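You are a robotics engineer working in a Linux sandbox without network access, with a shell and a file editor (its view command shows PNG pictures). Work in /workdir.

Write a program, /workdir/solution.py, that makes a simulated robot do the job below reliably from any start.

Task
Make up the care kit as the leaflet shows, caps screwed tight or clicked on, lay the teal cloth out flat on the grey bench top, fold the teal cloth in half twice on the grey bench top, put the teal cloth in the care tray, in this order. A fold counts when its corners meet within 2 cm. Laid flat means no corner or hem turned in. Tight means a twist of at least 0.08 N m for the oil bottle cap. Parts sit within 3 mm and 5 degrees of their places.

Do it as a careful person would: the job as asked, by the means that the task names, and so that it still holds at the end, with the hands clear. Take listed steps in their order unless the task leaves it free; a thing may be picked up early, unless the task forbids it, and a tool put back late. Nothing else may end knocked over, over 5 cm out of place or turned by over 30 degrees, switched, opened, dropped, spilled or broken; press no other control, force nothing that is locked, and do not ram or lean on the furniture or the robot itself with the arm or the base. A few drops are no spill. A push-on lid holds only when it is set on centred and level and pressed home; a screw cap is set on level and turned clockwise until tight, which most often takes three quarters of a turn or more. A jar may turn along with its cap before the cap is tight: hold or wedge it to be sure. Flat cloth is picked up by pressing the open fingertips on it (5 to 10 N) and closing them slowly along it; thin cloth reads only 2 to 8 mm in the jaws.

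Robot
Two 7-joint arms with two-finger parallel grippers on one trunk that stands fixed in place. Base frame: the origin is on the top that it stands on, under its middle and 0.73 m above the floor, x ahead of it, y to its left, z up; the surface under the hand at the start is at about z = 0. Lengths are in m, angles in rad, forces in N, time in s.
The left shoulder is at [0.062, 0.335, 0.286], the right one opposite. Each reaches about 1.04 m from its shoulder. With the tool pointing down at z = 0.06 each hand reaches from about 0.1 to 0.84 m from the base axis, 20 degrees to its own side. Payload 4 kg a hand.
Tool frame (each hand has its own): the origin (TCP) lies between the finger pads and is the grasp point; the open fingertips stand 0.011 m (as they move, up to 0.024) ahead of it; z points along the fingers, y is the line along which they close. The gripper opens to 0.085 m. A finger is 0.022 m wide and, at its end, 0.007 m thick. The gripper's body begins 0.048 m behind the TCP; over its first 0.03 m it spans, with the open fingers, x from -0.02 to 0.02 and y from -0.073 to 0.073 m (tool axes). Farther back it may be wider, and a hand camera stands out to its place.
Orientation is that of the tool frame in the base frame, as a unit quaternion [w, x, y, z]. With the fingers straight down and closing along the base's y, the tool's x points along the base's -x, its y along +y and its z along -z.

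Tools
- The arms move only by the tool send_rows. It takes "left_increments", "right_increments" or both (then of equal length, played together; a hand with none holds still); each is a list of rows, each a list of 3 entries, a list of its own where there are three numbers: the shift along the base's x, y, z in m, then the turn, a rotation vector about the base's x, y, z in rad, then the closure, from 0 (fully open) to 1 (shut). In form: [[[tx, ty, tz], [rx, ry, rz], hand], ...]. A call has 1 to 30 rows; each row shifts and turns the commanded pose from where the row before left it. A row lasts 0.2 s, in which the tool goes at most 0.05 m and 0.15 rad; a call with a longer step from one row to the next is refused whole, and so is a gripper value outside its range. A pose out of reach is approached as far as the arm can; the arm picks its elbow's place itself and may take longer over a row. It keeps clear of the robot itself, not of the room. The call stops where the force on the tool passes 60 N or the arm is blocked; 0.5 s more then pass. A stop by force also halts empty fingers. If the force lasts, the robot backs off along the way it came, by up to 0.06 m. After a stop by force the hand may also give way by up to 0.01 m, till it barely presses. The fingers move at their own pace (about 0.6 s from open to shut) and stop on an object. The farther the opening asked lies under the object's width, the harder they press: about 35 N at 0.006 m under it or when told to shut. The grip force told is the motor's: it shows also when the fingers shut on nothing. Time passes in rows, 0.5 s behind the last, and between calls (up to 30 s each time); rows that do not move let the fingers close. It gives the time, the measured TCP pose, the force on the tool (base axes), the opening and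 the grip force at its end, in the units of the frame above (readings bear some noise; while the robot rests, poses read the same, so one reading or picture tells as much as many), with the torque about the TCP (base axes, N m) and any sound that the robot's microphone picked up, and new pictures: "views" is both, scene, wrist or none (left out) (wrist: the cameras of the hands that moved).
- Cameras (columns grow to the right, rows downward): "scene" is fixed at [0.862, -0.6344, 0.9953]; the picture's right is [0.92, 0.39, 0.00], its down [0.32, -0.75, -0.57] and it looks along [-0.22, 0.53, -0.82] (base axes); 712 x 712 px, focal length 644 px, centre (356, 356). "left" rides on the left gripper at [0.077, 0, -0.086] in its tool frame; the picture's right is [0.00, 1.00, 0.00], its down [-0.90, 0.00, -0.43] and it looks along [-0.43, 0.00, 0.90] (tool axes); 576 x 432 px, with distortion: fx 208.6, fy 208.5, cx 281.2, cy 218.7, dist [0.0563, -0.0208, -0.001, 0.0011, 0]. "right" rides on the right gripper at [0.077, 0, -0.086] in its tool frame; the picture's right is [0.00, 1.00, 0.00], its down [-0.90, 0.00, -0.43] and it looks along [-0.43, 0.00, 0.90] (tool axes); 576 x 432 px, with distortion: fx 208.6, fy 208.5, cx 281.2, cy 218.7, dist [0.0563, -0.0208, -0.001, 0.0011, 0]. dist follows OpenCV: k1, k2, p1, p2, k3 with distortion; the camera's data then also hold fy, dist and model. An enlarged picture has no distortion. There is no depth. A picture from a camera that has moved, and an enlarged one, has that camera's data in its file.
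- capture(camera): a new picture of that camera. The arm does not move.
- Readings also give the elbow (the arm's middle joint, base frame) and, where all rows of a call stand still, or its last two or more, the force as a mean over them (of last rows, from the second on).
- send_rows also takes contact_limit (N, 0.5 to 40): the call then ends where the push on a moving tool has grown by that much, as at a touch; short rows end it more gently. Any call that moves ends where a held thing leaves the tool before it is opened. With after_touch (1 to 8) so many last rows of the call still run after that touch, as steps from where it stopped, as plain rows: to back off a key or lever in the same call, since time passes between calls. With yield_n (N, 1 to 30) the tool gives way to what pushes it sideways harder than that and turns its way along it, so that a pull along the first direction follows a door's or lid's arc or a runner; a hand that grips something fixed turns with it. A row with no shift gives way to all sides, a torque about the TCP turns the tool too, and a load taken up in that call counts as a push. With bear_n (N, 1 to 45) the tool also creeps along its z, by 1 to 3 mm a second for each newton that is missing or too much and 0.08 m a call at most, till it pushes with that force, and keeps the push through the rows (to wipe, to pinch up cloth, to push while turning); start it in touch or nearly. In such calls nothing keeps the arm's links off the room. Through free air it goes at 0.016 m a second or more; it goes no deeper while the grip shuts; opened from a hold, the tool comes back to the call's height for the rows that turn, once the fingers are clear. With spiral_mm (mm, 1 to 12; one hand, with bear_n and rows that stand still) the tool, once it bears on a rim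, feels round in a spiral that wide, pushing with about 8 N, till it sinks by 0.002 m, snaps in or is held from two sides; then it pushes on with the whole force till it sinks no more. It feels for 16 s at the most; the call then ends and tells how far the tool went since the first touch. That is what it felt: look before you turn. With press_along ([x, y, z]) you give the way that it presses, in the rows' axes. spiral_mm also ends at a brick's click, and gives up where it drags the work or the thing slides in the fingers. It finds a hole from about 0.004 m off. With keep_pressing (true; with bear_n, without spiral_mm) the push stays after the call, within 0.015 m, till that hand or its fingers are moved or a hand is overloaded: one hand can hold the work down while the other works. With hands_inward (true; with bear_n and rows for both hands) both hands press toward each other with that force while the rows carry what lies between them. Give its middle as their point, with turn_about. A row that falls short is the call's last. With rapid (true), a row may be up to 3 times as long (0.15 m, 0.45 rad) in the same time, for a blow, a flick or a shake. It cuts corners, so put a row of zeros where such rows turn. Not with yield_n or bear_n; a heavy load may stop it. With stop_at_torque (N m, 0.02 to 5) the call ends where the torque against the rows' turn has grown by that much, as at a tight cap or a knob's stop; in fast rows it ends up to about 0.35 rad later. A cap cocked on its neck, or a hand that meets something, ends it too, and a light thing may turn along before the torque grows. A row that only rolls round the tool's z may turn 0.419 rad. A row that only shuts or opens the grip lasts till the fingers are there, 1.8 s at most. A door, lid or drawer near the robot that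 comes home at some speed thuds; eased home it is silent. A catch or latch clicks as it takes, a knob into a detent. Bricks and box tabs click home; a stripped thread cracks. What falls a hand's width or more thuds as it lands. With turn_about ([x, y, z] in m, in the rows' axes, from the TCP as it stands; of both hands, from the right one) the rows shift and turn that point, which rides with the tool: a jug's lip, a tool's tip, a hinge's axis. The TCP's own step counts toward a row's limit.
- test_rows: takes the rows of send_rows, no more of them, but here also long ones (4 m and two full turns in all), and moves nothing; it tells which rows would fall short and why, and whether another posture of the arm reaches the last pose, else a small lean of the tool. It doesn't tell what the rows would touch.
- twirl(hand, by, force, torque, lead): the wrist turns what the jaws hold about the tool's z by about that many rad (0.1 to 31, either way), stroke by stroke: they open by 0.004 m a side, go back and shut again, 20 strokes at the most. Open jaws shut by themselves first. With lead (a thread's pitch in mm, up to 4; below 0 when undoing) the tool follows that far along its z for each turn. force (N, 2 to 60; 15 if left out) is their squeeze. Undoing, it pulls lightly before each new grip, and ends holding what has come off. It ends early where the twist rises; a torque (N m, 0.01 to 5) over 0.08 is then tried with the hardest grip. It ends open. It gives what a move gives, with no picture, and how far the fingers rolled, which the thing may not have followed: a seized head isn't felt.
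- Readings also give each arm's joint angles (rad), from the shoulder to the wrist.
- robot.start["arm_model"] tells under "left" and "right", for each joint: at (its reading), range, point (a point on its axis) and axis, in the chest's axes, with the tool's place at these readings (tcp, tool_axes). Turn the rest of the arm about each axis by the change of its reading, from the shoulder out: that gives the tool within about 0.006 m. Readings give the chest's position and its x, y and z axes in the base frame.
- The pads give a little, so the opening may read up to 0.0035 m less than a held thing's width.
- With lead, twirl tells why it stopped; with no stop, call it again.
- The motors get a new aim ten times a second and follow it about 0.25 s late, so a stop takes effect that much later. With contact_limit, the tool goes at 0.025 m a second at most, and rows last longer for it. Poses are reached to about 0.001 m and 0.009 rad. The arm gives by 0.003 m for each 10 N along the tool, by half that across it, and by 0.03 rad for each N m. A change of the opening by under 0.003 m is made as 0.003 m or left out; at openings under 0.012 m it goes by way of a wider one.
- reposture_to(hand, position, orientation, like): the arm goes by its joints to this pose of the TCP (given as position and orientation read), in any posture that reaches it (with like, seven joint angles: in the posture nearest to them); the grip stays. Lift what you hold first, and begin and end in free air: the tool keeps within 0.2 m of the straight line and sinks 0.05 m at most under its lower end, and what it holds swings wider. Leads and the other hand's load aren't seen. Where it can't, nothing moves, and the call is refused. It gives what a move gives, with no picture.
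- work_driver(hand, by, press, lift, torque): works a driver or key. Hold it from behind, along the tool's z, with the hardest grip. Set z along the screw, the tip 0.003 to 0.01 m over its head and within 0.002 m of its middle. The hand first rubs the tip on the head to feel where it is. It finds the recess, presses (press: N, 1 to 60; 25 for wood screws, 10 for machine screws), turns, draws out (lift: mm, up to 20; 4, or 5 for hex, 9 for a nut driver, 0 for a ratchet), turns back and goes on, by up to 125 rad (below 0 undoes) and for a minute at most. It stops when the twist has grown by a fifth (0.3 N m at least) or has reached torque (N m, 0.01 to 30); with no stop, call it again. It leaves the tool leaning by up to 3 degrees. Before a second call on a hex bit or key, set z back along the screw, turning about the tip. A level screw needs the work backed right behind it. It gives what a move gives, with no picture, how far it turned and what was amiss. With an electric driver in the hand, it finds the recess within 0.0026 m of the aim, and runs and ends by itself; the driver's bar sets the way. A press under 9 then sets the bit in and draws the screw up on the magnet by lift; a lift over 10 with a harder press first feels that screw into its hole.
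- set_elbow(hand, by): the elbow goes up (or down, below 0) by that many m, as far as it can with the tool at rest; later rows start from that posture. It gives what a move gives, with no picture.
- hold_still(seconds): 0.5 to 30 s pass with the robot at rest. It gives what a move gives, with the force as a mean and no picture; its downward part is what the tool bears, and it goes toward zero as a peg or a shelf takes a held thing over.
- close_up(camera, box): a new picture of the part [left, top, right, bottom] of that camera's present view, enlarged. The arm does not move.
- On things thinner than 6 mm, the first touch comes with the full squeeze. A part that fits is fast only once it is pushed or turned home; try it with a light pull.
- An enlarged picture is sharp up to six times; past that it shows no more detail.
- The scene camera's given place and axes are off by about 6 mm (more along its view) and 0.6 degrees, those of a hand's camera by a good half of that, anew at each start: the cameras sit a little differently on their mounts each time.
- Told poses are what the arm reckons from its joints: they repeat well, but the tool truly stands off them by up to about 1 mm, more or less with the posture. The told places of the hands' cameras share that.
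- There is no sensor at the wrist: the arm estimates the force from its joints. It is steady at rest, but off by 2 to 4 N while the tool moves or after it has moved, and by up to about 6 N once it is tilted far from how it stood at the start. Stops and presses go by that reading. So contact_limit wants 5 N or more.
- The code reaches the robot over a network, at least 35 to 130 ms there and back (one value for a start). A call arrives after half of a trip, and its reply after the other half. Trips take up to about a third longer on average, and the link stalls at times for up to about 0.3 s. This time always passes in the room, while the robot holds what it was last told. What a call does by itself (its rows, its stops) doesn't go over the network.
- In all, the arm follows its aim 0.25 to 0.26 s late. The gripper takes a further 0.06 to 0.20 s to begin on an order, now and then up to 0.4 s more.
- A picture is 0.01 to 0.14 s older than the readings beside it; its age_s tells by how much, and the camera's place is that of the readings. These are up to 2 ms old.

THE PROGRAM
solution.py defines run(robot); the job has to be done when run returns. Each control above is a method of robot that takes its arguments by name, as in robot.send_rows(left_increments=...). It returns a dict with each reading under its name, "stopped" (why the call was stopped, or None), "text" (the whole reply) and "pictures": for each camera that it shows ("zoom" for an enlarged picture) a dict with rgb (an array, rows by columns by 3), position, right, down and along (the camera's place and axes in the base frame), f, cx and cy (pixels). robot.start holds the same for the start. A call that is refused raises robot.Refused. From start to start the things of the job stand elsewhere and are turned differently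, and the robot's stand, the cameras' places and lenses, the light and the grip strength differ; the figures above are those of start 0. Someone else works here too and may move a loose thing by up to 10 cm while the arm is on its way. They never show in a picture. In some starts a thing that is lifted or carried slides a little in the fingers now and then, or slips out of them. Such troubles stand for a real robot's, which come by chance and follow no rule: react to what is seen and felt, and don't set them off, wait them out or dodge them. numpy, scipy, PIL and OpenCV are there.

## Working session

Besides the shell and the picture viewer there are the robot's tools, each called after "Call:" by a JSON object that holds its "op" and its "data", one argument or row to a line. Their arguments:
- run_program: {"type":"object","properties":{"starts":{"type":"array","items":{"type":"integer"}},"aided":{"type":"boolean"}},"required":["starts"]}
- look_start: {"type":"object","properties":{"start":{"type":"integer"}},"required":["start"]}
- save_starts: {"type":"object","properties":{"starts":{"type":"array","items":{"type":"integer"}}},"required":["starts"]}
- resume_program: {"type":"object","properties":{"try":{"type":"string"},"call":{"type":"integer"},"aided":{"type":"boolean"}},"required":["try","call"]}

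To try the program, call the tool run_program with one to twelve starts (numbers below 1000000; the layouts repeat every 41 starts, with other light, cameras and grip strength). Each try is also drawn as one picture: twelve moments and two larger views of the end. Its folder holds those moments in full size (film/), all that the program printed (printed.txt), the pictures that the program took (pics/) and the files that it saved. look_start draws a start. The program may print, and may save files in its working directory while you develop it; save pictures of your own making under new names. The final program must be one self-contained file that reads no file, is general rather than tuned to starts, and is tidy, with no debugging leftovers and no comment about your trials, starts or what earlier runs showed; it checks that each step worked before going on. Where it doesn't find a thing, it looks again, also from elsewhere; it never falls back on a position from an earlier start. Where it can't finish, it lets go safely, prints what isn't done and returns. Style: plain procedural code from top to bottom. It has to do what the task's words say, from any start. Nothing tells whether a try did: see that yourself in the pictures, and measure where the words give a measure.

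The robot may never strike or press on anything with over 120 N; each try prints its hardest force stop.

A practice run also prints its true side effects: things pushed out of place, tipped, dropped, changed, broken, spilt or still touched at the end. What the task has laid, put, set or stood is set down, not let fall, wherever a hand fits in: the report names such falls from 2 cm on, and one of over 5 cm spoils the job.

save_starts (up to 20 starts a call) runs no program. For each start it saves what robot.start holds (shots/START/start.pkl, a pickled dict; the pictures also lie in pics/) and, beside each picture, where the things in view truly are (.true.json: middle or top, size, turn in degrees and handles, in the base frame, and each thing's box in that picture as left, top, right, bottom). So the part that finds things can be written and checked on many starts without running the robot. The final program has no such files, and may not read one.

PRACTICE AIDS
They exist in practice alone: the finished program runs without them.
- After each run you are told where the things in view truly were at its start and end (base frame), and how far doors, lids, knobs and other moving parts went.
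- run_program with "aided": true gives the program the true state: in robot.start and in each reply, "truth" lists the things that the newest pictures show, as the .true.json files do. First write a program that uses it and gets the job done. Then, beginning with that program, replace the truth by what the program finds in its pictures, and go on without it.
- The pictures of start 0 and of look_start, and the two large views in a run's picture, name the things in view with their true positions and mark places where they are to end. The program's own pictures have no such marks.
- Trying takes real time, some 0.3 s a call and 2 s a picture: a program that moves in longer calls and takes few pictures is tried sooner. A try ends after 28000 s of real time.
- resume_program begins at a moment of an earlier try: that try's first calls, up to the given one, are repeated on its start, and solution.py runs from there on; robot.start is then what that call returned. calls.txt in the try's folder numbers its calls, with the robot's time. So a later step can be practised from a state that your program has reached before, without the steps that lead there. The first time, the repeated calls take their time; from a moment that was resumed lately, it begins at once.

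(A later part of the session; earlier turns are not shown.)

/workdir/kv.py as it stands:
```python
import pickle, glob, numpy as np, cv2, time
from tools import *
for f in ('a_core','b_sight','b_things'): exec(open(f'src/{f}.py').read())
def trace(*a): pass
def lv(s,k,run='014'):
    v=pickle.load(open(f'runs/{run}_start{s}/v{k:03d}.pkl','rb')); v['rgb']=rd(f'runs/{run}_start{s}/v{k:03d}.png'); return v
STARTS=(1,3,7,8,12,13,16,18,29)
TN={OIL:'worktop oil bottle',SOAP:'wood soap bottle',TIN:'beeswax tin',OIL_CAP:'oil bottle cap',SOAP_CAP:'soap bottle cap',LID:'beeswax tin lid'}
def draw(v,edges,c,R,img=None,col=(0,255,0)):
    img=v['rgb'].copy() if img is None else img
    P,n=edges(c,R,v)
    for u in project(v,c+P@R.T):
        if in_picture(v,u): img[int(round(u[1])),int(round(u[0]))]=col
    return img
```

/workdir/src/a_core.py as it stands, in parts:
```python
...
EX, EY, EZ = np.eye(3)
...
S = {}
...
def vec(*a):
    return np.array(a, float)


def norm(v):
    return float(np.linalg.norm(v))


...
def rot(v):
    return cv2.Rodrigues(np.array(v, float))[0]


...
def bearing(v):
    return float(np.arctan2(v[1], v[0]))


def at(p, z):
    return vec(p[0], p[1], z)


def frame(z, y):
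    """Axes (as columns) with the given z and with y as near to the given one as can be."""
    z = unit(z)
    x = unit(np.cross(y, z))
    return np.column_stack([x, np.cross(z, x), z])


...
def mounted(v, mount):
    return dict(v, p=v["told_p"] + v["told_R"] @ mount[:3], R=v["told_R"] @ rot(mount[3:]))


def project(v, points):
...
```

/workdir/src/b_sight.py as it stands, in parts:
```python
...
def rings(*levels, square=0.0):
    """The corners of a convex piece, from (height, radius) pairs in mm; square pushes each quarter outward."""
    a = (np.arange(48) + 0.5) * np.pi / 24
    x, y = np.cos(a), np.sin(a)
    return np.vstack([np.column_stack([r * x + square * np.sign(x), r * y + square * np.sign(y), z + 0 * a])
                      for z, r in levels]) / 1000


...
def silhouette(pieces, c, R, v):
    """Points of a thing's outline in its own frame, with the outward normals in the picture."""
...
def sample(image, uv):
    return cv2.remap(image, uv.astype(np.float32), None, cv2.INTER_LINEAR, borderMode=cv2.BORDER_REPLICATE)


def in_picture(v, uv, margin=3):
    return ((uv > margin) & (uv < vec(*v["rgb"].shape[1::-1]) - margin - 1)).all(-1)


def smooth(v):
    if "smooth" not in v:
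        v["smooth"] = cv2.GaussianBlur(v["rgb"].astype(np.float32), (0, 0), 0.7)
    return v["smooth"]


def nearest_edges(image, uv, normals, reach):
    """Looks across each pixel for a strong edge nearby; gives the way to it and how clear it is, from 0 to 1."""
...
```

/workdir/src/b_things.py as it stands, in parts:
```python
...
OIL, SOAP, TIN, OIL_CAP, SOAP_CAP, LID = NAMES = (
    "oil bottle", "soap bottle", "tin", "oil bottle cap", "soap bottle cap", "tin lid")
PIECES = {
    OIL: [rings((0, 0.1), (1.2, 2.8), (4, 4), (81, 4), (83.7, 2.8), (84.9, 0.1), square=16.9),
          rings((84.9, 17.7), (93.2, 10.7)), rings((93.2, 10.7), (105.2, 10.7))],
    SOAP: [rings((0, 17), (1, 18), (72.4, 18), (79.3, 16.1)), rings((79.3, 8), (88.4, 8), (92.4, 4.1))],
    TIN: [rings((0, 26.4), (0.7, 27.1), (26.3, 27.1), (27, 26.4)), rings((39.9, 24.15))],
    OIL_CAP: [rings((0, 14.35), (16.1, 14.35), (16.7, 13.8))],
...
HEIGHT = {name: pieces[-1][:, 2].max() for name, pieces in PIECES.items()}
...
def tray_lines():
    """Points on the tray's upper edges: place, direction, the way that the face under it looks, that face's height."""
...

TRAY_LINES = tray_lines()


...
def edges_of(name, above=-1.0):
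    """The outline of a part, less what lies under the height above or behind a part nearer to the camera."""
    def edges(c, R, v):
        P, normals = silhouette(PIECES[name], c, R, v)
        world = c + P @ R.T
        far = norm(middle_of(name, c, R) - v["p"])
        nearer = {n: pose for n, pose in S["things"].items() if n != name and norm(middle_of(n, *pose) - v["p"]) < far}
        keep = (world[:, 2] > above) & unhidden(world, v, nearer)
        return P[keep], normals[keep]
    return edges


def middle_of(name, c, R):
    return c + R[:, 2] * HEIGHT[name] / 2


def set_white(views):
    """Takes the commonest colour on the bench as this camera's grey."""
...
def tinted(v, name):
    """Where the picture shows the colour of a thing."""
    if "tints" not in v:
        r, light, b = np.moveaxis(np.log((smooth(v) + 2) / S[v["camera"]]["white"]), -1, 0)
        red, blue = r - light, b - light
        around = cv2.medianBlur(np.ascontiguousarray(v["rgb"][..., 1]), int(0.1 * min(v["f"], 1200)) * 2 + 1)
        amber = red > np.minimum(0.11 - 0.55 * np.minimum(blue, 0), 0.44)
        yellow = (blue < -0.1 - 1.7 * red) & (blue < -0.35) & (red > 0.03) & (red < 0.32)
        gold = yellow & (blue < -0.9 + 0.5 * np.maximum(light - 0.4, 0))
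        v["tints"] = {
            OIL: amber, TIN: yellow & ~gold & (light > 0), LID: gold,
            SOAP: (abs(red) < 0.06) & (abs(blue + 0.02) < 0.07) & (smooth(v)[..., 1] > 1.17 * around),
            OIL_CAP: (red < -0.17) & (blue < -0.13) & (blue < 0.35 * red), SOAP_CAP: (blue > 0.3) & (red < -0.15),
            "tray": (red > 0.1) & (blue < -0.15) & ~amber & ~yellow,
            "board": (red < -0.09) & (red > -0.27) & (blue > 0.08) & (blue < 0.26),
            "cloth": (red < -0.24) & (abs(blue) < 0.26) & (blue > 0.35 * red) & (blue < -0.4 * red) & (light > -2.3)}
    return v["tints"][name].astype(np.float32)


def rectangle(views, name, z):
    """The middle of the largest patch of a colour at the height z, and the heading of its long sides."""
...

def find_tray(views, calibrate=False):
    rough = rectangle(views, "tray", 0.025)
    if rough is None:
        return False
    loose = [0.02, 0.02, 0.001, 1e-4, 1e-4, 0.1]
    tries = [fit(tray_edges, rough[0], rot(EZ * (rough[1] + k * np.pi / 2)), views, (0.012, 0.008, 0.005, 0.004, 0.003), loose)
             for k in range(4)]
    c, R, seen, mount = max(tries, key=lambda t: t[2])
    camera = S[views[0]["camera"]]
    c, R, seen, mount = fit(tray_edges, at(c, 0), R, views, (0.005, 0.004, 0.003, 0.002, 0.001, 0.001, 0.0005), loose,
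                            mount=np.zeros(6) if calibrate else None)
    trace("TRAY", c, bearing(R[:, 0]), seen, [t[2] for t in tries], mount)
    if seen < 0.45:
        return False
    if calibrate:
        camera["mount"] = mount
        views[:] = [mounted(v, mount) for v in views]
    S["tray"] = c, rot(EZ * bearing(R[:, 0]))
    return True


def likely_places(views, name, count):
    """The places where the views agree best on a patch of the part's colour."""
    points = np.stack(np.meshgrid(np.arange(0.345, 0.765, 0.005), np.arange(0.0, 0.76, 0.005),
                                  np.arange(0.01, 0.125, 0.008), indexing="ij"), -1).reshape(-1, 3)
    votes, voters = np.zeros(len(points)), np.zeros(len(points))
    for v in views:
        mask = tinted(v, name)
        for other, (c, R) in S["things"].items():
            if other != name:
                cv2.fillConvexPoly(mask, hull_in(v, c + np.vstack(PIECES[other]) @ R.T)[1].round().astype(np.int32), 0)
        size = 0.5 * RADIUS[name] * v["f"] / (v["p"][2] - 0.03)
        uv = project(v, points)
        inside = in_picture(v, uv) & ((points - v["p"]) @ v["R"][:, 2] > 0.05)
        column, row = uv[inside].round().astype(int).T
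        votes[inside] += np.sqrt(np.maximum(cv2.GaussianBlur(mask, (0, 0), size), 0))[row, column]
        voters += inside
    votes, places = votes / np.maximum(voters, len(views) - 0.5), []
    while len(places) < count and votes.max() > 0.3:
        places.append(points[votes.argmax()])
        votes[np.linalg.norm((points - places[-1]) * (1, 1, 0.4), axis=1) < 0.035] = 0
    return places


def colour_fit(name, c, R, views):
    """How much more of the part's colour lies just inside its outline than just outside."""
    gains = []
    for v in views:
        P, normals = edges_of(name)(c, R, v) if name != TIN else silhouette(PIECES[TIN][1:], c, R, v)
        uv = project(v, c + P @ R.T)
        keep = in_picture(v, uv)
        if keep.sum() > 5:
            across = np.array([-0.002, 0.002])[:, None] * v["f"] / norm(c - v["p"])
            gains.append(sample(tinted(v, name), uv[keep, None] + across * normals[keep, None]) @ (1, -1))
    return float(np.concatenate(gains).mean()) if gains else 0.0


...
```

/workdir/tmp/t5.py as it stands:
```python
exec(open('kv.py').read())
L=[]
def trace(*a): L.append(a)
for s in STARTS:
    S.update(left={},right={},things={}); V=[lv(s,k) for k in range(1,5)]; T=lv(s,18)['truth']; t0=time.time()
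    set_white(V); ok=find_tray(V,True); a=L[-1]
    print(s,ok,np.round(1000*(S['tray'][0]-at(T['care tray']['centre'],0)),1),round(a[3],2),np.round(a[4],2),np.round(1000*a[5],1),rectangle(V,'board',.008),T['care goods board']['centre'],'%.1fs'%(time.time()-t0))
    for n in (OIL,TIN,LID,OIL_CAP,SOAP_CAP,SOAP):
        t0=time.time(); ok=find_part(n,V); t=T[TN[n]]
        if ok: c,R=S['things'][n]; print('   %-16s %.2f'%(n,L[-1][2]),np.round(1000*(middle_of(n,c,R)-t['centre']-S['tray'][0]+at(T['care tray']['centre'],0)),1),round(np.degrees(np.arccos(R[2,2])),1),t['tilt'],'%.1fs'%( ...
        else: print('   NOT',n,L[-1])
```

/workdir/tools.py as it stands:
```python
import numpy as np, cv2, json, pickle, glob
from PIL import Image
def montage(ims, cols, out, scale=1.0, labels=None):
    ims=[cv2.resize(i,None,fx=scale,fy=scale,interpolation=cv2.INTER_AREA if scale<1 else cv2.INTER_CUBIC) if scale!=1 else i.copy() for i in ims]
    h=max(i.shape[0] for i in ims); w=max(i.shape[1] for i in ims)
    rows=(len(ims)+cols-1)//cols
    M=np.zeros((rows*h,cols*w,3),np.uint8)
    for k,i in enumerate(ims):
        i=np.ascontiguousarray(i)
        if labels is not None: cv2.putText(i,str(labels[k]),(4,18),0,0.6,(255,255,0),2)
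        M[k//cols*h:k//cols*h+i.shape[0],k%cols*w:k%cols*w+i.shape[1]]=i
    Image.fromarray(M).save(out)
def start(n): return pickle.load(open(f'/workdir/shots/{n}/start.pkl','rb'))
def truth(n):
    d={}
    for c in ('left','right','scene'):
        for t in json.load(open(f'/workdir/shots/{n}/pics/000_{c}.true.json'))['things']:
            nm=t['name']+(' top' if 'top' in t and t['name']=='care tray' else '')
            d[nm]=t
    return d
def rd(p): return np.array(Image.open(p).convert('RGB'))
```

View /workdir/tmp/m.png

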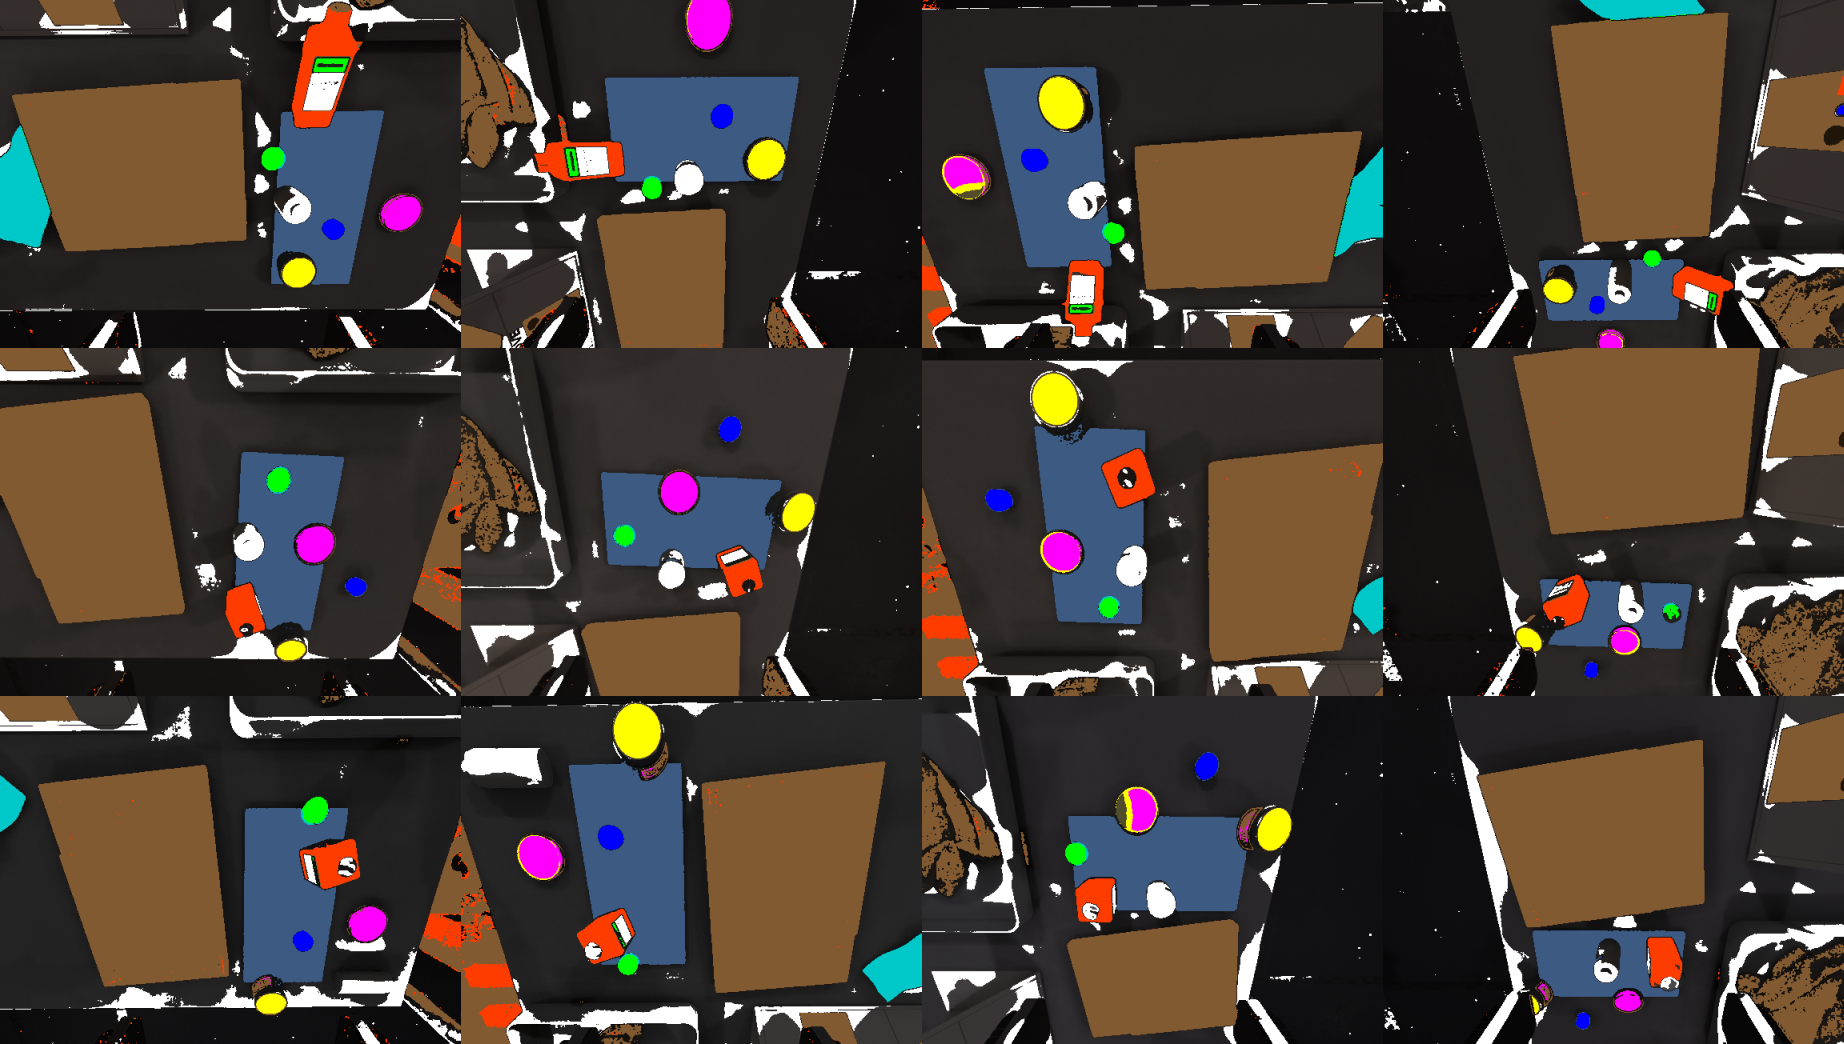

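```bash
cd /workdir && python3 - <<'E'
p='src/b_things.py'; s=open(p).read()
s=s.replace('''OIL: amber, TIN: yellow & ~gold & (light > 0), LID: gold,
            SOAP: (abs(red) < 0.06) & (abs(blue + 0.02) < 0.07) & (smooth(v)[..., 1] > 1.17 * around),''','''OIL: amber, TIN: yellow & ~gold & (light > 0), LID: yellow,
            SOAP: (abs(red) < 0.06) & (abs(blue + 0.02) < 0.07) & (smooth(v)[..., 1] > 1.17 * around) & (light > 0.12),''')
s=s.replace('''TRAY_LINES = tray_lines()
''','''def block(xs, ys, zs):
    return np.array([(x, y, z) for x in xs for y in ys for z in zs]) / 1000


TRAY_LINES = tray_lines()
TRAY_PIECES = [block((-99, 99), (-135, 59), (0, 30)), block((-99, 99), (59, 135), (0, 24.4))]
''')
a=s.index('def find_tray'); b=s.index('def likely_places')
s=s[:a]+'''def find_tray(views, calibrate=False):
    """Fits the tray's outline to its colour, then its edges; to calibrate, the camera's place on the hand with it."""
    rough = rectangle(views, "tray", 0.025)
    if rough is None:
        return False
    loose, tries = [0.02, 0.02, 0.001, 1e-4, 1e-4, 0.1], []
    for k in range(4):
        c, R, _, mount = fit(lambda c, R, v: silhouette(TRAY_PIECES, c, R, v), rough[0], rot(EZ * (rough[1] + k * np.pi / 2)),
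                             views, (0.02, 0.012, 0.006, 0.004), loose, lambda v: 30 * tinted(v, "tray"),
                             np.zeros(6) if calibrate else None)
        tries.append(fit(tray_edges, at(c, 0), R, views, (0.004, 0.003, 0.002, 0.002, 0.001, 0.0005), loose, mount=mount))
    c, R, seen, mount = max(tries, key=lambda t: t[2])
    trace("TRAY", c, bearing(R[:, 0]), seen, [t[2] for t in tries], mount)
    if seen < 0.6:
        return False
    if calibrate:
        S[views[0]["camera"]]["mount"] = mount
        views[:] = [mounted(v, mount) for v in views]
    S["tray"] = c, rot(EZ * bearing(R[:, 0]))
    return True


'''+s[b:]
a=s.index('def colour_fit')
s=s[:a]+'''def coloured_edges(name):
    return edges_of(name) if name != TIN else lambda c, R, v: silhouette(PIECES[TIN][1:], c, R, v)


def colour_fit(name, c, R, views):
    """How much more of the part's colour lies just inside its outline than just outside."""
    gains = []
    for v in views:
        P, normals = coloured_edges(name)(c, R, v)
        uv = project(v, c + P @ R.T)
        keep = in_picture(v, uv)
        if keep.sum() > 5:
            across = np.array([-0.002, 0.002])[:, None] * v["f"] / norm(c - v["p"])
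            gains.append(sample(tinted(v, name), uv[keep, None] + across * normals[keep, None]) @ (1, -1))
    return float(np.concatenate(gains).mean()) if gains else 0.0


def fit_part(name, c, R, views, reaches, shift=0.01, tilt=0.3, rise=None):
    """Gives the fitted pose and its merit: over 1 for a clear fit, under 0.6 for a false one."""
    loose = [shift, shift, rise or shift, tilt, tilt, 0.4 if name == OIL else 1e-4]
    c, R, seen, _ = fit(edges_of(name), c, R, views, reaches, loose)
    return c, R, seen + 0.5 * colour_fit(name, c, R, views)


def find_part(name, views):
    """Tries the part standing, leaning and lying at the places of its colour, and keeps the best fit."""
    S["things"].pop(name, None)
    tilts = (0.8, np.pi / 2) if name in (OIL, SOAP) else (np.pi / 2,)
    stances = [rot(EZ * yaw) for yaw in (0, 0.5, 1)] + [rot(EZ * a) @ rot(EY * tilt) for tilt in tilts for a in np.arange(12) * np.pi / 6]
    shows = HEIGHT[name] * {OIL: 0.5, SOAP: 0.6, TIN: 1.0}.get(name, 0.7)
    best = (None, None, 0.0)
    for place in likely_places(views, name, 3):
        tries = []
        for R in stances:
            c = place - shows * R[:, 2]
            c = c - EZ * ((c + PIECES[name][0] @ R.T)[:, 2].min() - 0.004) * (place[2] < shows + 0.04)
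            if name != SOAP:
                c, R, _, _ = fit(coloured_edges(name), c, R, views, (0.014, 0.008),
                                 [0.015] * 3 + [0.2, 0.2, 0.4 if name == OIL else 1e-4], lambda v: 30 * tinted(v, name))
            tries.append(fit_part(name, c, R, views, (0.012, 0.008, 0.005, 0.003) if name == SOAP else (0.003,)))
        for c, R, _ in sorted(tries, key=lambda t: -t[2])[:4]:
            for slide in (0, -0.012, 0.012, -0.024, 0.024) if name in (OIL, SOAP) else (0,):
                found = fit_part(name, c + slide * R[:, 2], R, views, (0.006, 0.004, 0.003, 0.002, 0.001))
                best = max(best, found, key=lambda t: t[2])
        if best[2] > 0.95:
            break
    if best[2] > 0.6:
        S["things"][name] = fit_part(name, *best[:2], views, (0.002, 0.001, 0.001))[:2]
    trace("FOUND", name, best[2], *((best[0], best[1][:, 2]) if best[2] else ()))
    return name in S["things"]
'''
open(p,'w').write(s)
E
time python3 tmp/t5.py | cut -c1-110
```

```text
1 True [-0.6 -0.4  0. ] 0.98 [0.1  0.36 0.11 0.98] [ 0.6  0.5  1.2  1.2 -5.9  3.7] (array([0.559, 0.55 , 0.   
   oil bottle       1.21 [-0.3 -0.4  0.3] 49.8 50 0.8s
   tin              1.24 [-0.   0.6  0.6] 0.5 0 0.2s
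   tin lid          0.94 [-0.4 -1.6  1.1] 64.2 0 0.6s
   oil bottle cap   1.15 [0.2 0.6 0.1] 25.3 24 0.2s
   soap bottle cap  1.40 [-0.1  0.6 -0.1] 1.0 0 0.2s
   soap bottle      1.22 [0.  0.4 0.3] 0.1 0 0.7s
3 True [0.8 0.2 0.3] 0.99 [0.06 0.99 0.14 0.44] [-1.  -1.7  5.1 -0.5  3.  -4.4] (array([0.56099994, 0.5       
   oil bottle       1.27 [ 0.1  0.2 -0.9] 0.1 0 0.8s
   tin              0.91 [1.4 0.8 1.1] 12.1 15 0.6s
   tin lid          1.20 [ 0.1  0.5 -0.2] 15.4 15 0.2s
   oil bottle cap   1.16 [ 0.   0.5 -0.8] 2.5 0 0.2s
   soap bottle cap  1.43 [ 0.8  0.6 -0.9] 0.6 0 0.3s
   soap bottle      1.18 [ 0.3  0.2 -0. ] 0.1 0 0.7s
7 True [ 0.3 -0.5  0. ] 1.0 [0.05 1.   0.13 0.44] [-1.   1.2  1.4 -1.9 -4.   7.9] (array([0.56099994, 0.5     
   oil bottle       1.31 [ 0.5  0.4 -0.2] 0.2 0 0.8s
   tin              0.96 [ 1.1 -1.2  1.7] 10.9 14 0.2s
   tin lid          1.39 [ 1.2 -0.1  0.2] 0.4 0 0.2s
   oil bottle cap   1.27 [ 0.8  0.9 -0.4] 2.3 0 0.2s
   soap bottle cap  1.38 [ 1.4  0.1 -0.2] 4.2 0 0.3s
   soap bottle      1.23 [0.7 0.1 0.6] 0.0 0 0.7s
8 True [-1.3 -0.4  0.1] 0.96 [0.08 0.42 0.09 0.96] [ 0.7 -1.8  0.9  0.5 -3.6  9.6] (array([0.559, 0.5  , 0.   
   oil bottle       1.31 [-0.1  0.3 -0.1] 0.3 0 0.7s
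   tin              1.31 [0.1 0.2 0.8] 0.3 0 0.2s
   tin lid          1.36 [-0.2 -0.   1.3] 14.3 15 0.2s
   oil bottle cap   1.36 [-0.2  0.5  0. ] 1.8 0 0.2s
   soap bottle cap  1.43 [0.4 0.6 0.5] 1.5 0 0.3s
   soap bottle      1.10 [-0.2 -0.1  0.4] 90.1 90 0.8s
12 True [-2.4 -0.9  0.1] 0.98 [0.06 0.41 0.05 0.98] [ 0.9 -4.2 -1.1 -2.5  0.6 -1.1] (array([0.54919199, 0.4949
   oil bottle       1.27 [ 0.8 -0.2 -1.3] 0.2 0 0.8s
   tin              0.77 [1.4 0.2 0. ] 10.7 14 0.6s
   tin lid          1.25 [ 0.  -0.2  0. ] 3.2 0 0.2s
   oil bottle cap   1.21 [ 0.8 -0.2 -0.2] 0.9 0 0.2s
   soap bottle cap  1.39 [ 0.9  0.3 -1.1] 1.4 0 0.3s
   soap bottle      1.24 [0.6 0.1 0.5] 0.2 0 0.7s
13 True [ 1.2 -0.6  0.3] 0.97 [0.08 0.35 0.17 0.97] [-0.4 -1.5  5.3  3.  -1.1 -1.8] (array([0.561, 0.5  , 0.  
   oil bottle       1.30 [-0.9 -0.  -0.3] 0.3 0 0.7s
   tin              1.29 [-0.8  0.2  0.9] 0.6 0 0.2s
   tin lid          1.31 [-0.9 -0.2  1.2] 10.8 11 0.2s
   oil bottle cap   1.45 [-0.6 -0.8  1. ] 26.5 28 0.2s
   soap bottle cap  1.45 [-0.9  0.3 -0.1] 1.1 0 0.2s
   soap bottle      1.24 [-0.8 -0.1  0.7] 0.0 0 0.7s
16 True [-0.7 -1.1  0.2] 0.99 [0.05 0.99 0.13 0.43] [-3.2 -2.1  2.8  1.1 -5.1 12.4] (array([0.56 , 0.498, 0.  
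   oil bottle       1.26 [ 1.1  0.2 -0.8] 0.3 0 0.8s
   tin              1.10 [ 1.9 -1.   1.5] 10.0 13 0.2s
   tin lid          1.41 [ 1.9 -0.4 -0.8] 0.8 0 0.3s
   oil bottle cap   1.20 [ 0.8  0.4 -0.9] 2.6 0 0.2s
   soap bottle cap  1.40 [ 1.1 -0.6 -0.3] 0.4 0 0.2s
   soap bottle      1.00 [ 1.6 -0.9  0.6] 91.0 90 1.0s
18 True [-1.6  0.8 -0.2] 0.98 [0.08 0.44 0.09 0.98] [ 2.5  1.4 -1.7 -7.  -1.8  3. ] (array([0.558, 0.5  , 0.  
   oil bottle       1.29 [ 0.2 -0.5 -0.5] 0.0 0 0.7s
   tin              1.23 [ 0.3 -0.2  0.1] 0.5 0 0.2s
   tin lid          1.28 [ 0.2 -0.2 -0.7] 0.6 0 0.2s
   oil bottle cap   1.39 [-0.3 -0.5  0.1] 17.7 19 0.2s
   soap bottle cap  1.37 [ 0.3 -0.7 -0.5] 1.5 0 0.3s
   soap bottle      1.19 [ 0.2 -0.4  0.3] 0.1 0 0.7s
29 True [-0.5 -0.2  0.1] 0.96 [0.06 0.36 0.1  0.96] [-0.5 -1.1  2.4 -0.2  2.4  1.2] (array([0.55899994, 0.5   
   oil bottle       1.10 [ 1.  -0.1  0.1] 39.5 40 0.8s
   tin              1.23 [ 1.2 -0.2 -0.3] 1.0 0 0.2s
   tin lid          1.29 [ 1.1 -0.1 -0.4] 9.7 10 0.2s
   oil bottle cap   1.37 [ 1.   0.  -0.3] 23.8 25 0.2s
   soap bottle cap  1.42 [ 1.1 -0.  -1.1] 88.1 90 0.2s
   soap bottle      1.25 [ 0.7 -0.1  0.7] 0.1 0 1.4s
real	0m26.625s
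user	0m34.018s
sys	0m0.542s
```

```bash
cd /workdir && python3 - <<'E'
p='src/b_things.py'; s=open(p).read()
s=s.replace('''(0.014, 0.008),
                                 [0.015] * 3 + [0.2, 0.2, 0.4 if name == OIL else 1e-4], lambda v: 30 * tinted(v, name))''','''(0.016, 0.01, 0.006),
                                 [0.015] * 3 + [0.05, 0.05, 0.4 if name == OIL else 1e-4], lambda v: 30 * tinted(v, name))''')
open(p,'w').write(s)
E
cat > tmp/t7.py <<'E'
exec(open('kv.py').read())
ims=[]
for s in STARTS:
    S.update(left={},right={},things={}); V=[lv(s,k) for k in range(1,5)]; T=lv(s,18)['truth']
    set_white(V); find_tray(V,True); find_part(TIN,V); c,R=S['things'][TIN]; t=T[TN[TIN]]
    if s==1: find_part(LID,V); print(S['things'][LID])
    C=[mounted(lv(s,k),S['left']['mount']) for k in (9,15)]
    o=[]
    def yel(v):
        x=smooth(v)/S['left']['white']; return 60*(x[...,0]-x[...,2])
    for vs in (V,C,V+C):
      for e,im in ((edges_of(TIN),smooth),(coloured_edges(TIN),smooth),(coloured_edges(TIN),yel)):
        c1,R1,seen,_=fit(e,c,R,vs,(.003,.002,.001,.001,.001),[.01]*3+[.3,.3,1e-4],im)
        o.append('%.1f'%(np.degrees(np.arccos(R1[2,2]))))
    print(s,t['tilt'],o,np.round(1000*(middle_of(TIN,c1,R1)-t['centre']-S['tray'][0]+at(T['care tray']['centre'],0)),1))
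    if s in(3,7,12,16): ims+=[draw(v,edges_of(TIN),c1,R1) for v in C]
montage(ims,4,'tmp/m.png',0.85)
E
python3 tmp/t7.py
```

```text
(array([5.64943388e-01, 6.69999036e-01, 6.40201751e-04]), array([[ 5.40339800e-01, -8.41390630e-01,  9.73178721e-03],
       [ 8.41446559e-01,  5.40313987e-01, -5.33705923e-03],
       [-7.67669117e-04,  1.10726044e-02,  9.99938402e-01]]))
1 0 ['0.5', '0.4', '0.3', '0.5', '0.8', '0.9', '0.6', '1.0', '1.0'] [-0.5  1.1  0.4]
3 15 ['12.2', '13.2', '16.3', '13.3', '13.7', '15.0', '13.1', '13.5', '15.1'] [ 0.9  0.6 -0.9]
7 14 ['10.9', '10.6', '15.8', '12.2', '12.6', '14.3', '12.0', '11.9', '14.8'] [ 0.9 -1.3 -0.3]
8 0 ['0.3', '0.9', '1.0', '0.5', '0.7', '0.5', '0.4', '0.9', '0.2'] [ 0.9 -0.1 -0.8]
12 14 ['10.7', '10.5', '16.1', '13.5', '13.4', '15.2', '12.6', '12.1', '15.4'] [ 0.9 -0.4 -1.1]
13 0 ['0.6', '0.6', '0.3', '0.5', '0.9', '1.0', '0.1', '0.3', '0.6'] [-0.9  0.1  0.6]
16 13 ['10.0', '9.9', '14.0', '11.3', '11.6', '13.1', '10.9', '11.0', '13.3'] [ 1.7 -0.6 -0.5]
18 0 ['0.4', '0.8', '0.3', '0.1', '1.4', '1.3', '0.1', '0.6', '0.4'] [ 0.4 -0.2  0.1]
29 0 ['1.1', '1.1', '0.1', '0.4', '1.4', '1.7', '0.5', '0.6', '0.8'] [0.6 0.1 0.3]
```

View /workdir/tmp/m.png

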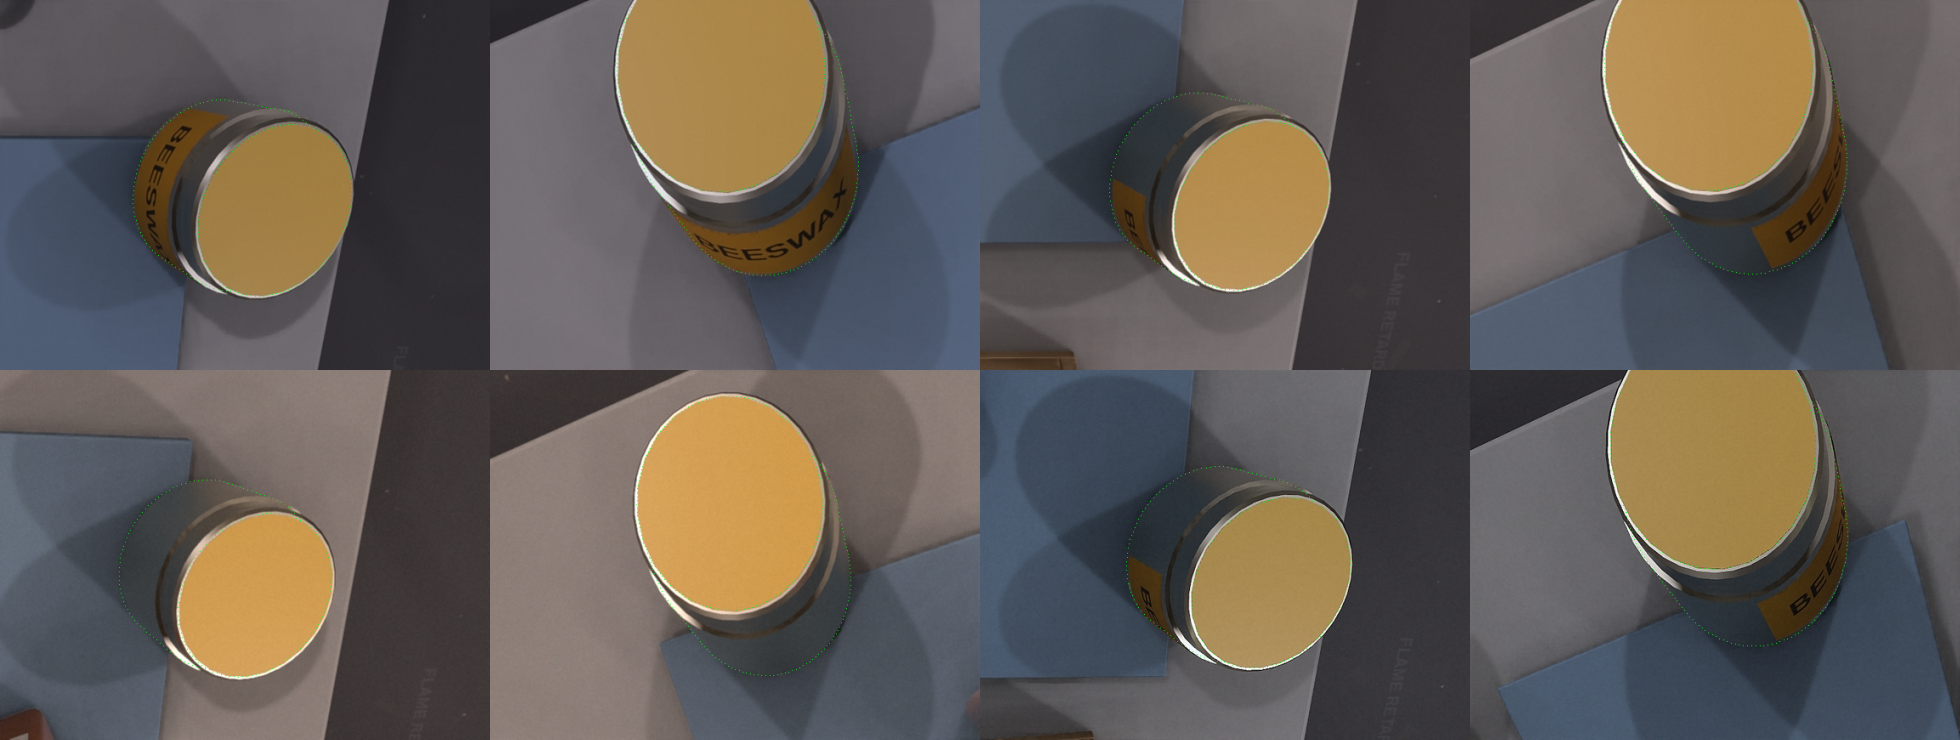

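```bash
cd /workdir && ls pics | head -30; ls runs | head -50 | tr '\n' ' '; python3 - <<'E'
from tools import *
ims=[rd(f'runs/014_start7/v{k:03d}.png') for k in (25,26)]
ims=[cv2.rotate(np.clip(i*1.3,0,255).astype(np.uint8),cv2.ROTATE_180) for i in ims]
montage(ims,2,'tmp/m.png',1.5)
E
```

```text
003_start4 004_start0 005_start1 005_start16 005_start4 005_start8 006_start0 006_start11 006_start14 006_start2 006_start7 006_start9 007_start0 007_start11 007_start14 007_start2 007_start7 007_start9 008_start0 008_start11 008_start14 008_start2 008_start7 008_start9 009_start9 010_start9 011_start9 012_start9 013_start0 013_start11 013_start14 013_start2 013_start4 013_start6 013_start7 013_start9 014_start1 014_start12 014_start13 014_start16 014_start18 014_start29 014_start3 014_start7 014_start8 
```

View /workdir/tmp/m.png

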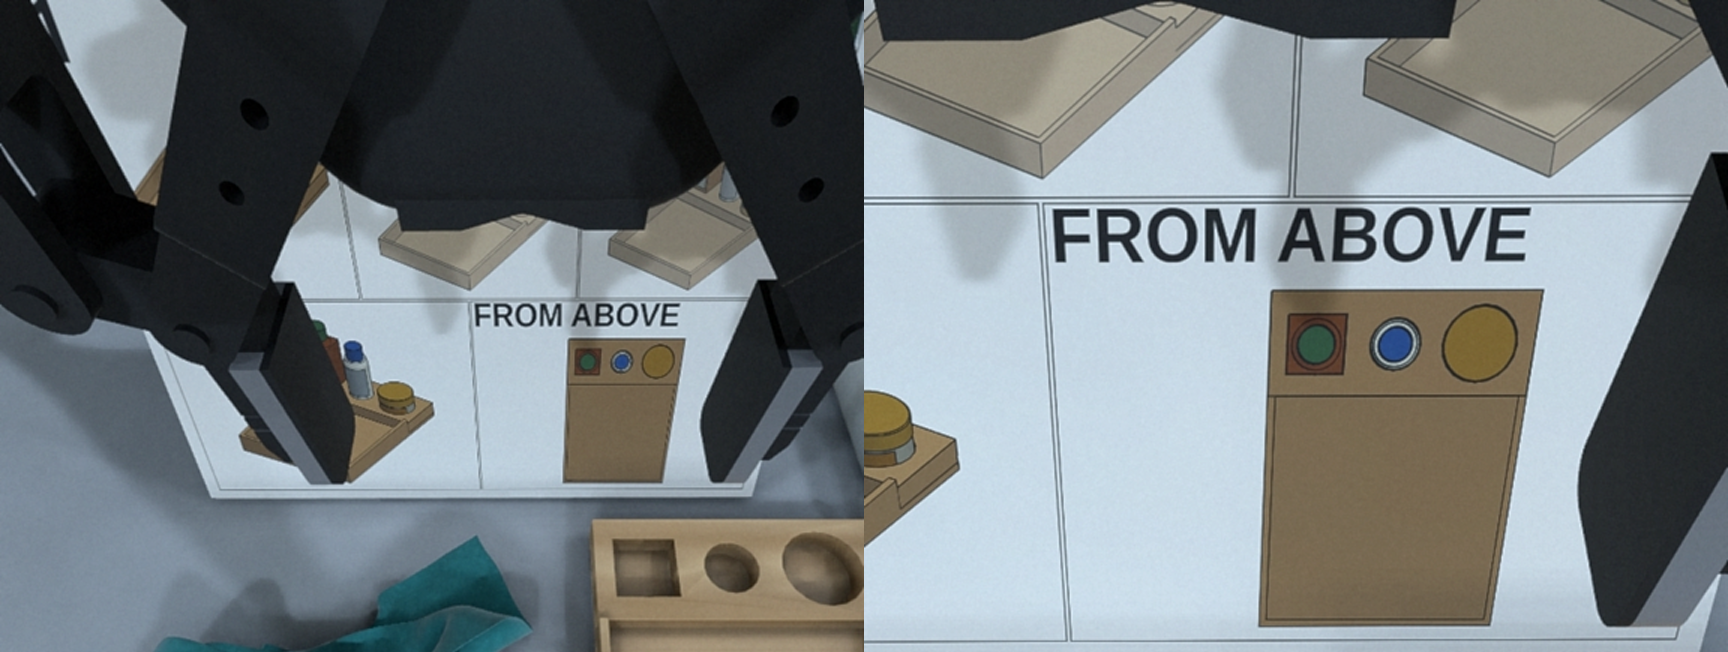

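View /workdir/start0/pics/000_scene.png

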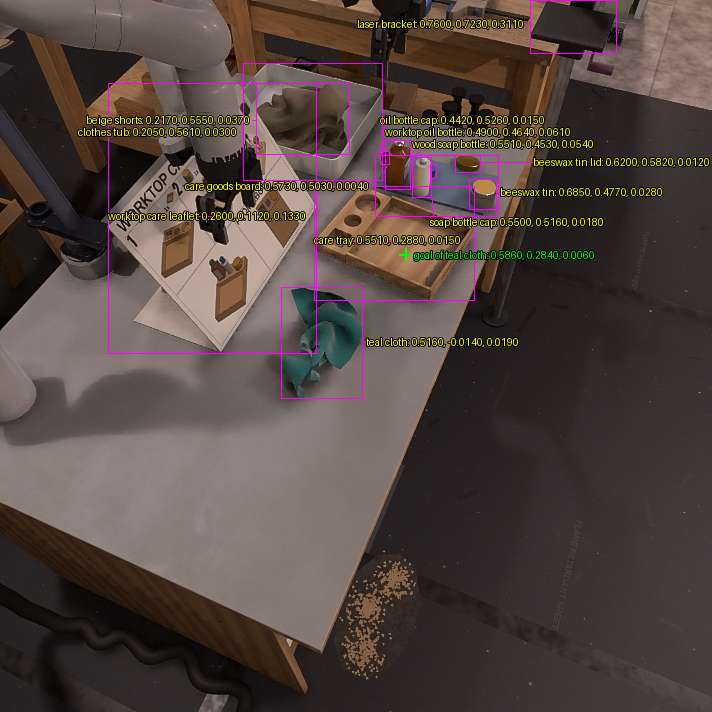

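```bash
cd /workdir && python3 - <<'E'
from tools import *
fs=[]
for f in sorted(glob.glob('runs/01[23]*/v*.pkl')):
    v=pickle.load(open(f,'rb'))
    if v['camera']=='scene': fs.append(f[:-3]+'png')
print(len(fs))
ims=[np.clip(rd(f)*1.6,0,255).astype(np.uint8) for f in fs[:2]+fs[8:9]]
i=rd('runs/014_start7/film/'+sorted(__import__('os').listdir('runs/014_start7/film'))[3]); print(i.shape)
ims.append(np.clip(i*1.5,0,255).astype(np.uint8))
montage(ims,2,'tmp/m.png',1.0)
E
```

```text
46
(400, 640, 3)
```

View /workdir/tmp/m.png

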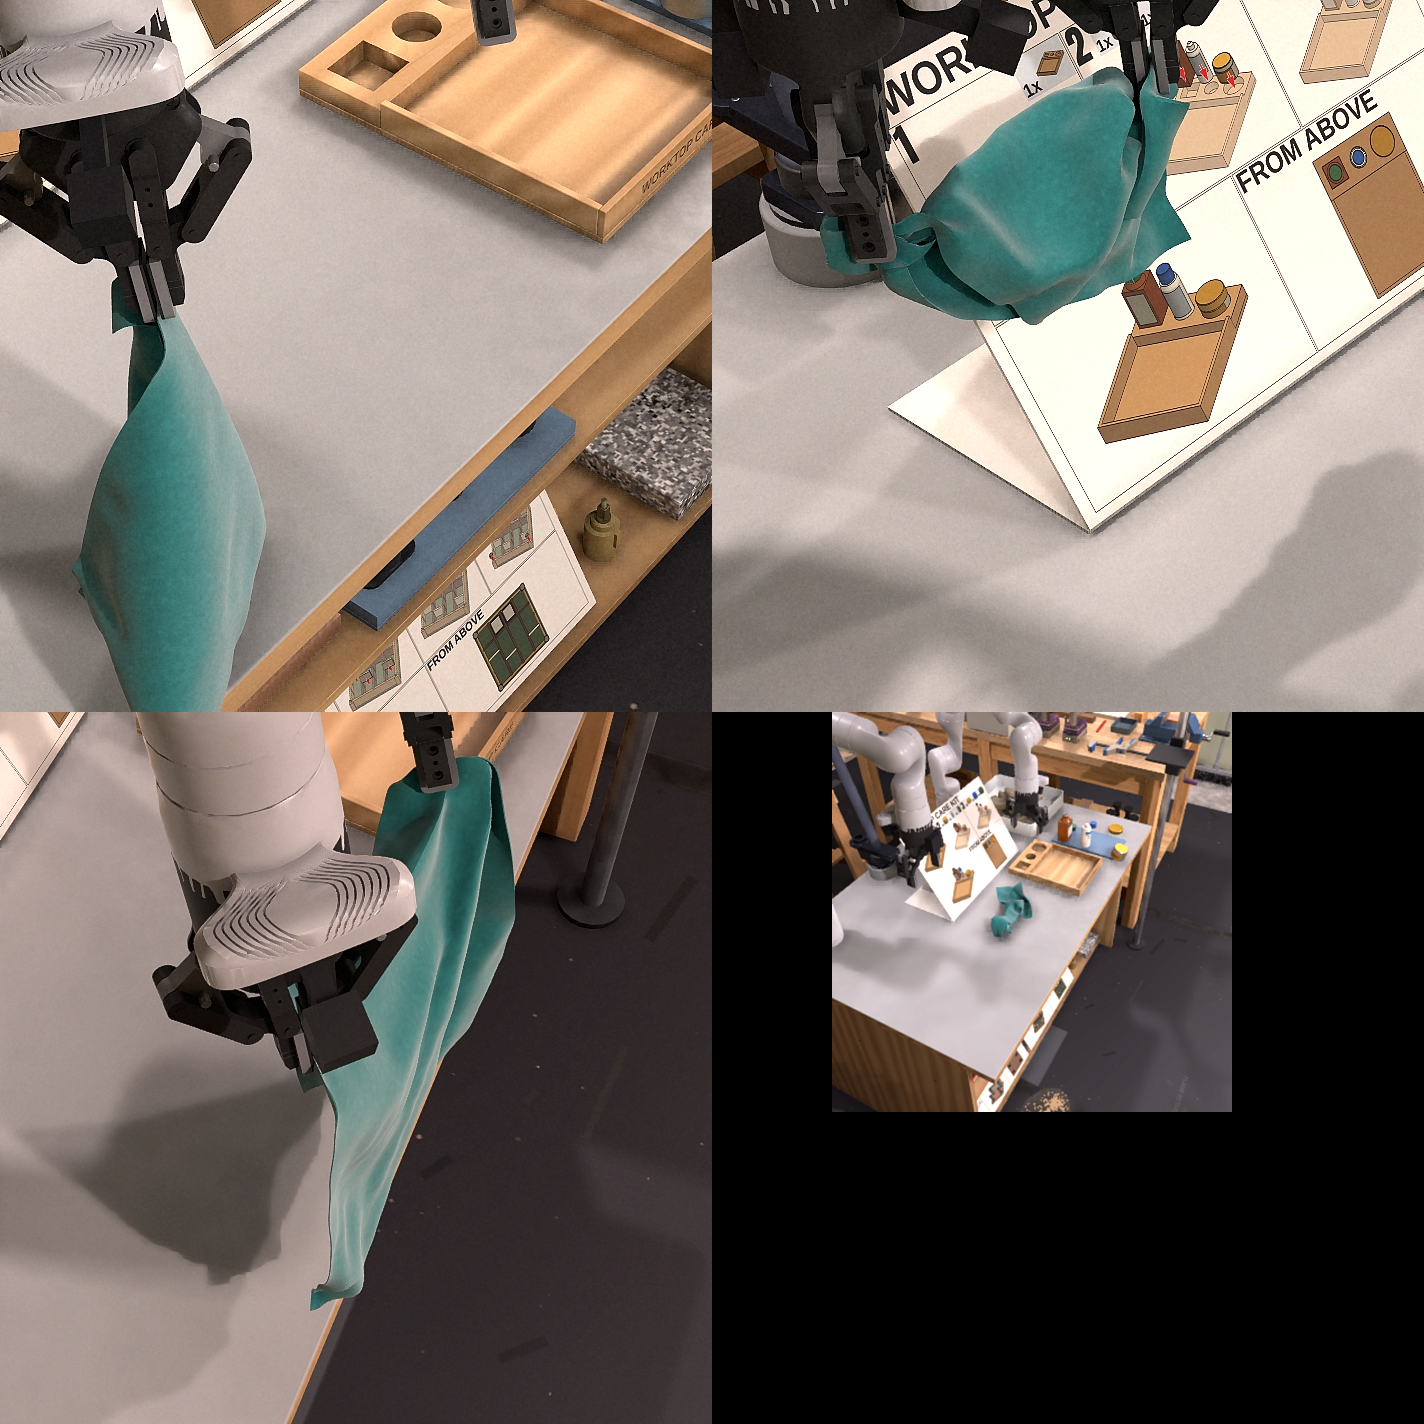

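```bash
cd /workdir && python3 - <<'E'
p='src/b_things.py'; s=open(p).read()
s=s.replace('''        P, normals = silhouette(PIECES[name], c, R, v)
        world''','''        P, normals = silhouette(PIECES[name][name == TIN:], c, R, v)
        world''')
s=s.replace('''    """The outline of a part, less what lies under the height above or behind a part nearer to the camera."""''','''    """The outline of a part (of the tin: its wax), less what lies under the height above or behind a nearer part."""''')
a=s.index('def coloured_edges'); b=s.index('def colour_fit')
s=s[:a]+'''def yellowness(v):
    return 60 * (smooth(v) / S[v["camera"]]["white"]) @ vec(1, 0, -1).astype(np.float32)


'''+s[b:]
s=s.replace('coloured_edges(name)','edges_of(name)')
a=s.index('def fit_part'); b=s.index('def find_part')
s=s[:a]+'''def fit_part(name, c, R, views, reaches, loose=(0.01, 0.01, 0.01, 0.3, 0.3, 0.4), above=-1.0):
    """Gives the fitted pose and its merit: over 1 for a clear fit, under 0.6 for a false one."""
    loose = [*loose[:5], loose[5] if name == OIL else 1e-4]
    c, R, seen, _ = fit(edges_of(name, above), c, R, views, reaches, loose, yellowness if name == TIN else smooth)
    return c, R, seen + 0.5 * colour_fit(name, c, R, views)


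def settled(name, c, R, views):
    """A part that stands all but upright on the bench or the board stands just so."""
    floor = S["tray"][0][2] + 0.008 * round(c[2] / 0.008)
    if R[2, 2] < np.cos(0.085) or abs(c[2] - floor) > 0.002 or c[2] > 0.012:
        return c, R
    c = at(middle_of(name, c, R), floor)
    return fit_part(name, c, frame(EZ, R[:, 1]), views, (0.002, 0.001, 0.001), (0.01, 0.01, 1e-4, 1e-3, 1e-3, 0.4))[:2]


'''+s[b:]
s=s.replace('''        S["things"][name] = fit_part(name, *best[:2], views, (0.002, 0.001, 0.001))[:2]''','''        S["things"][name] = settled(name, *fit_part(name, *best[:2], views, (0.002, 0.001, 0.001))[:2], views)''')
open(p,'w').write(s)
E
cat > tmp/t7.py <<'E'
exec(open('kv.py').read())
D=[]
for s in STARTS:
    S.update(left={},right={},things={}); V=[lv(s,k) for k in range(1,5)]; T=lv(s,18)['truth']
    set_white(V); find_tray(V,True); find_part(TIN,V); c,R=S['things'][TIN]; t=T[TN[TIN]]
    C=[mounted(lv(s,k),S['left']['mount']) for k in (9,15)]
    o=[]
    for r in (23.6,23.8,24,24.2,24.4):
        PIECES[TIN][1]=rings((40,r))
        c1,R1,m=fit_part(TIN,c,R,V+C,(.002,.001,.001))
        res=[]
        for v in V+C:
            P,n=edges_of(TIN)(c1,R1,v); uv=project(v,c1+P@R1.T); k=in_picture(v,uv); w,cl=nearest_edges(yellowness(v),uv[k],n[k],4); res.append(np.median(w)*((c1+.04*R1[:,2]-v['p'])@v['R'][:,2])/v['f']*1000)
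        if r==24: print(s,t['tilt'],np.round(res,2),round(1000*(c1[2]-S['tray'][0][2]),1))
E
python3 tmp/t7.py
```

```text
1 0 [ 0.19  0.25  0.16 -0.03  0.02 -0.1 ] 8.5
3 15 [-0.02  0.01 -0.17  0.11 -0.01  0.06] 6.0
7 14 [ 0.   -0.09 -0.21 -0.49 -0.01  0.07] 6.5
8 0 [-0.07 -0.05  0.09 -0.06  0.04  0.05] 7.5
12 14 [-0.37  0.05 -0.44 -0.36 -0.04  0.02] 5.9
13 0 [ 0.01  0.06  0.11  0.04 -0.04 -0.02] 8.9
16 13 [-0.05  0.02 -0.11 -0.09  0.05  0.05] 5.2
18 0 [ 0.14  0.25  0.17  0.05 -0.01 -0.02] 8.5
29 0 [-0.12  0.09  0.14  0.14  0.02 -0.02] 8.6
```

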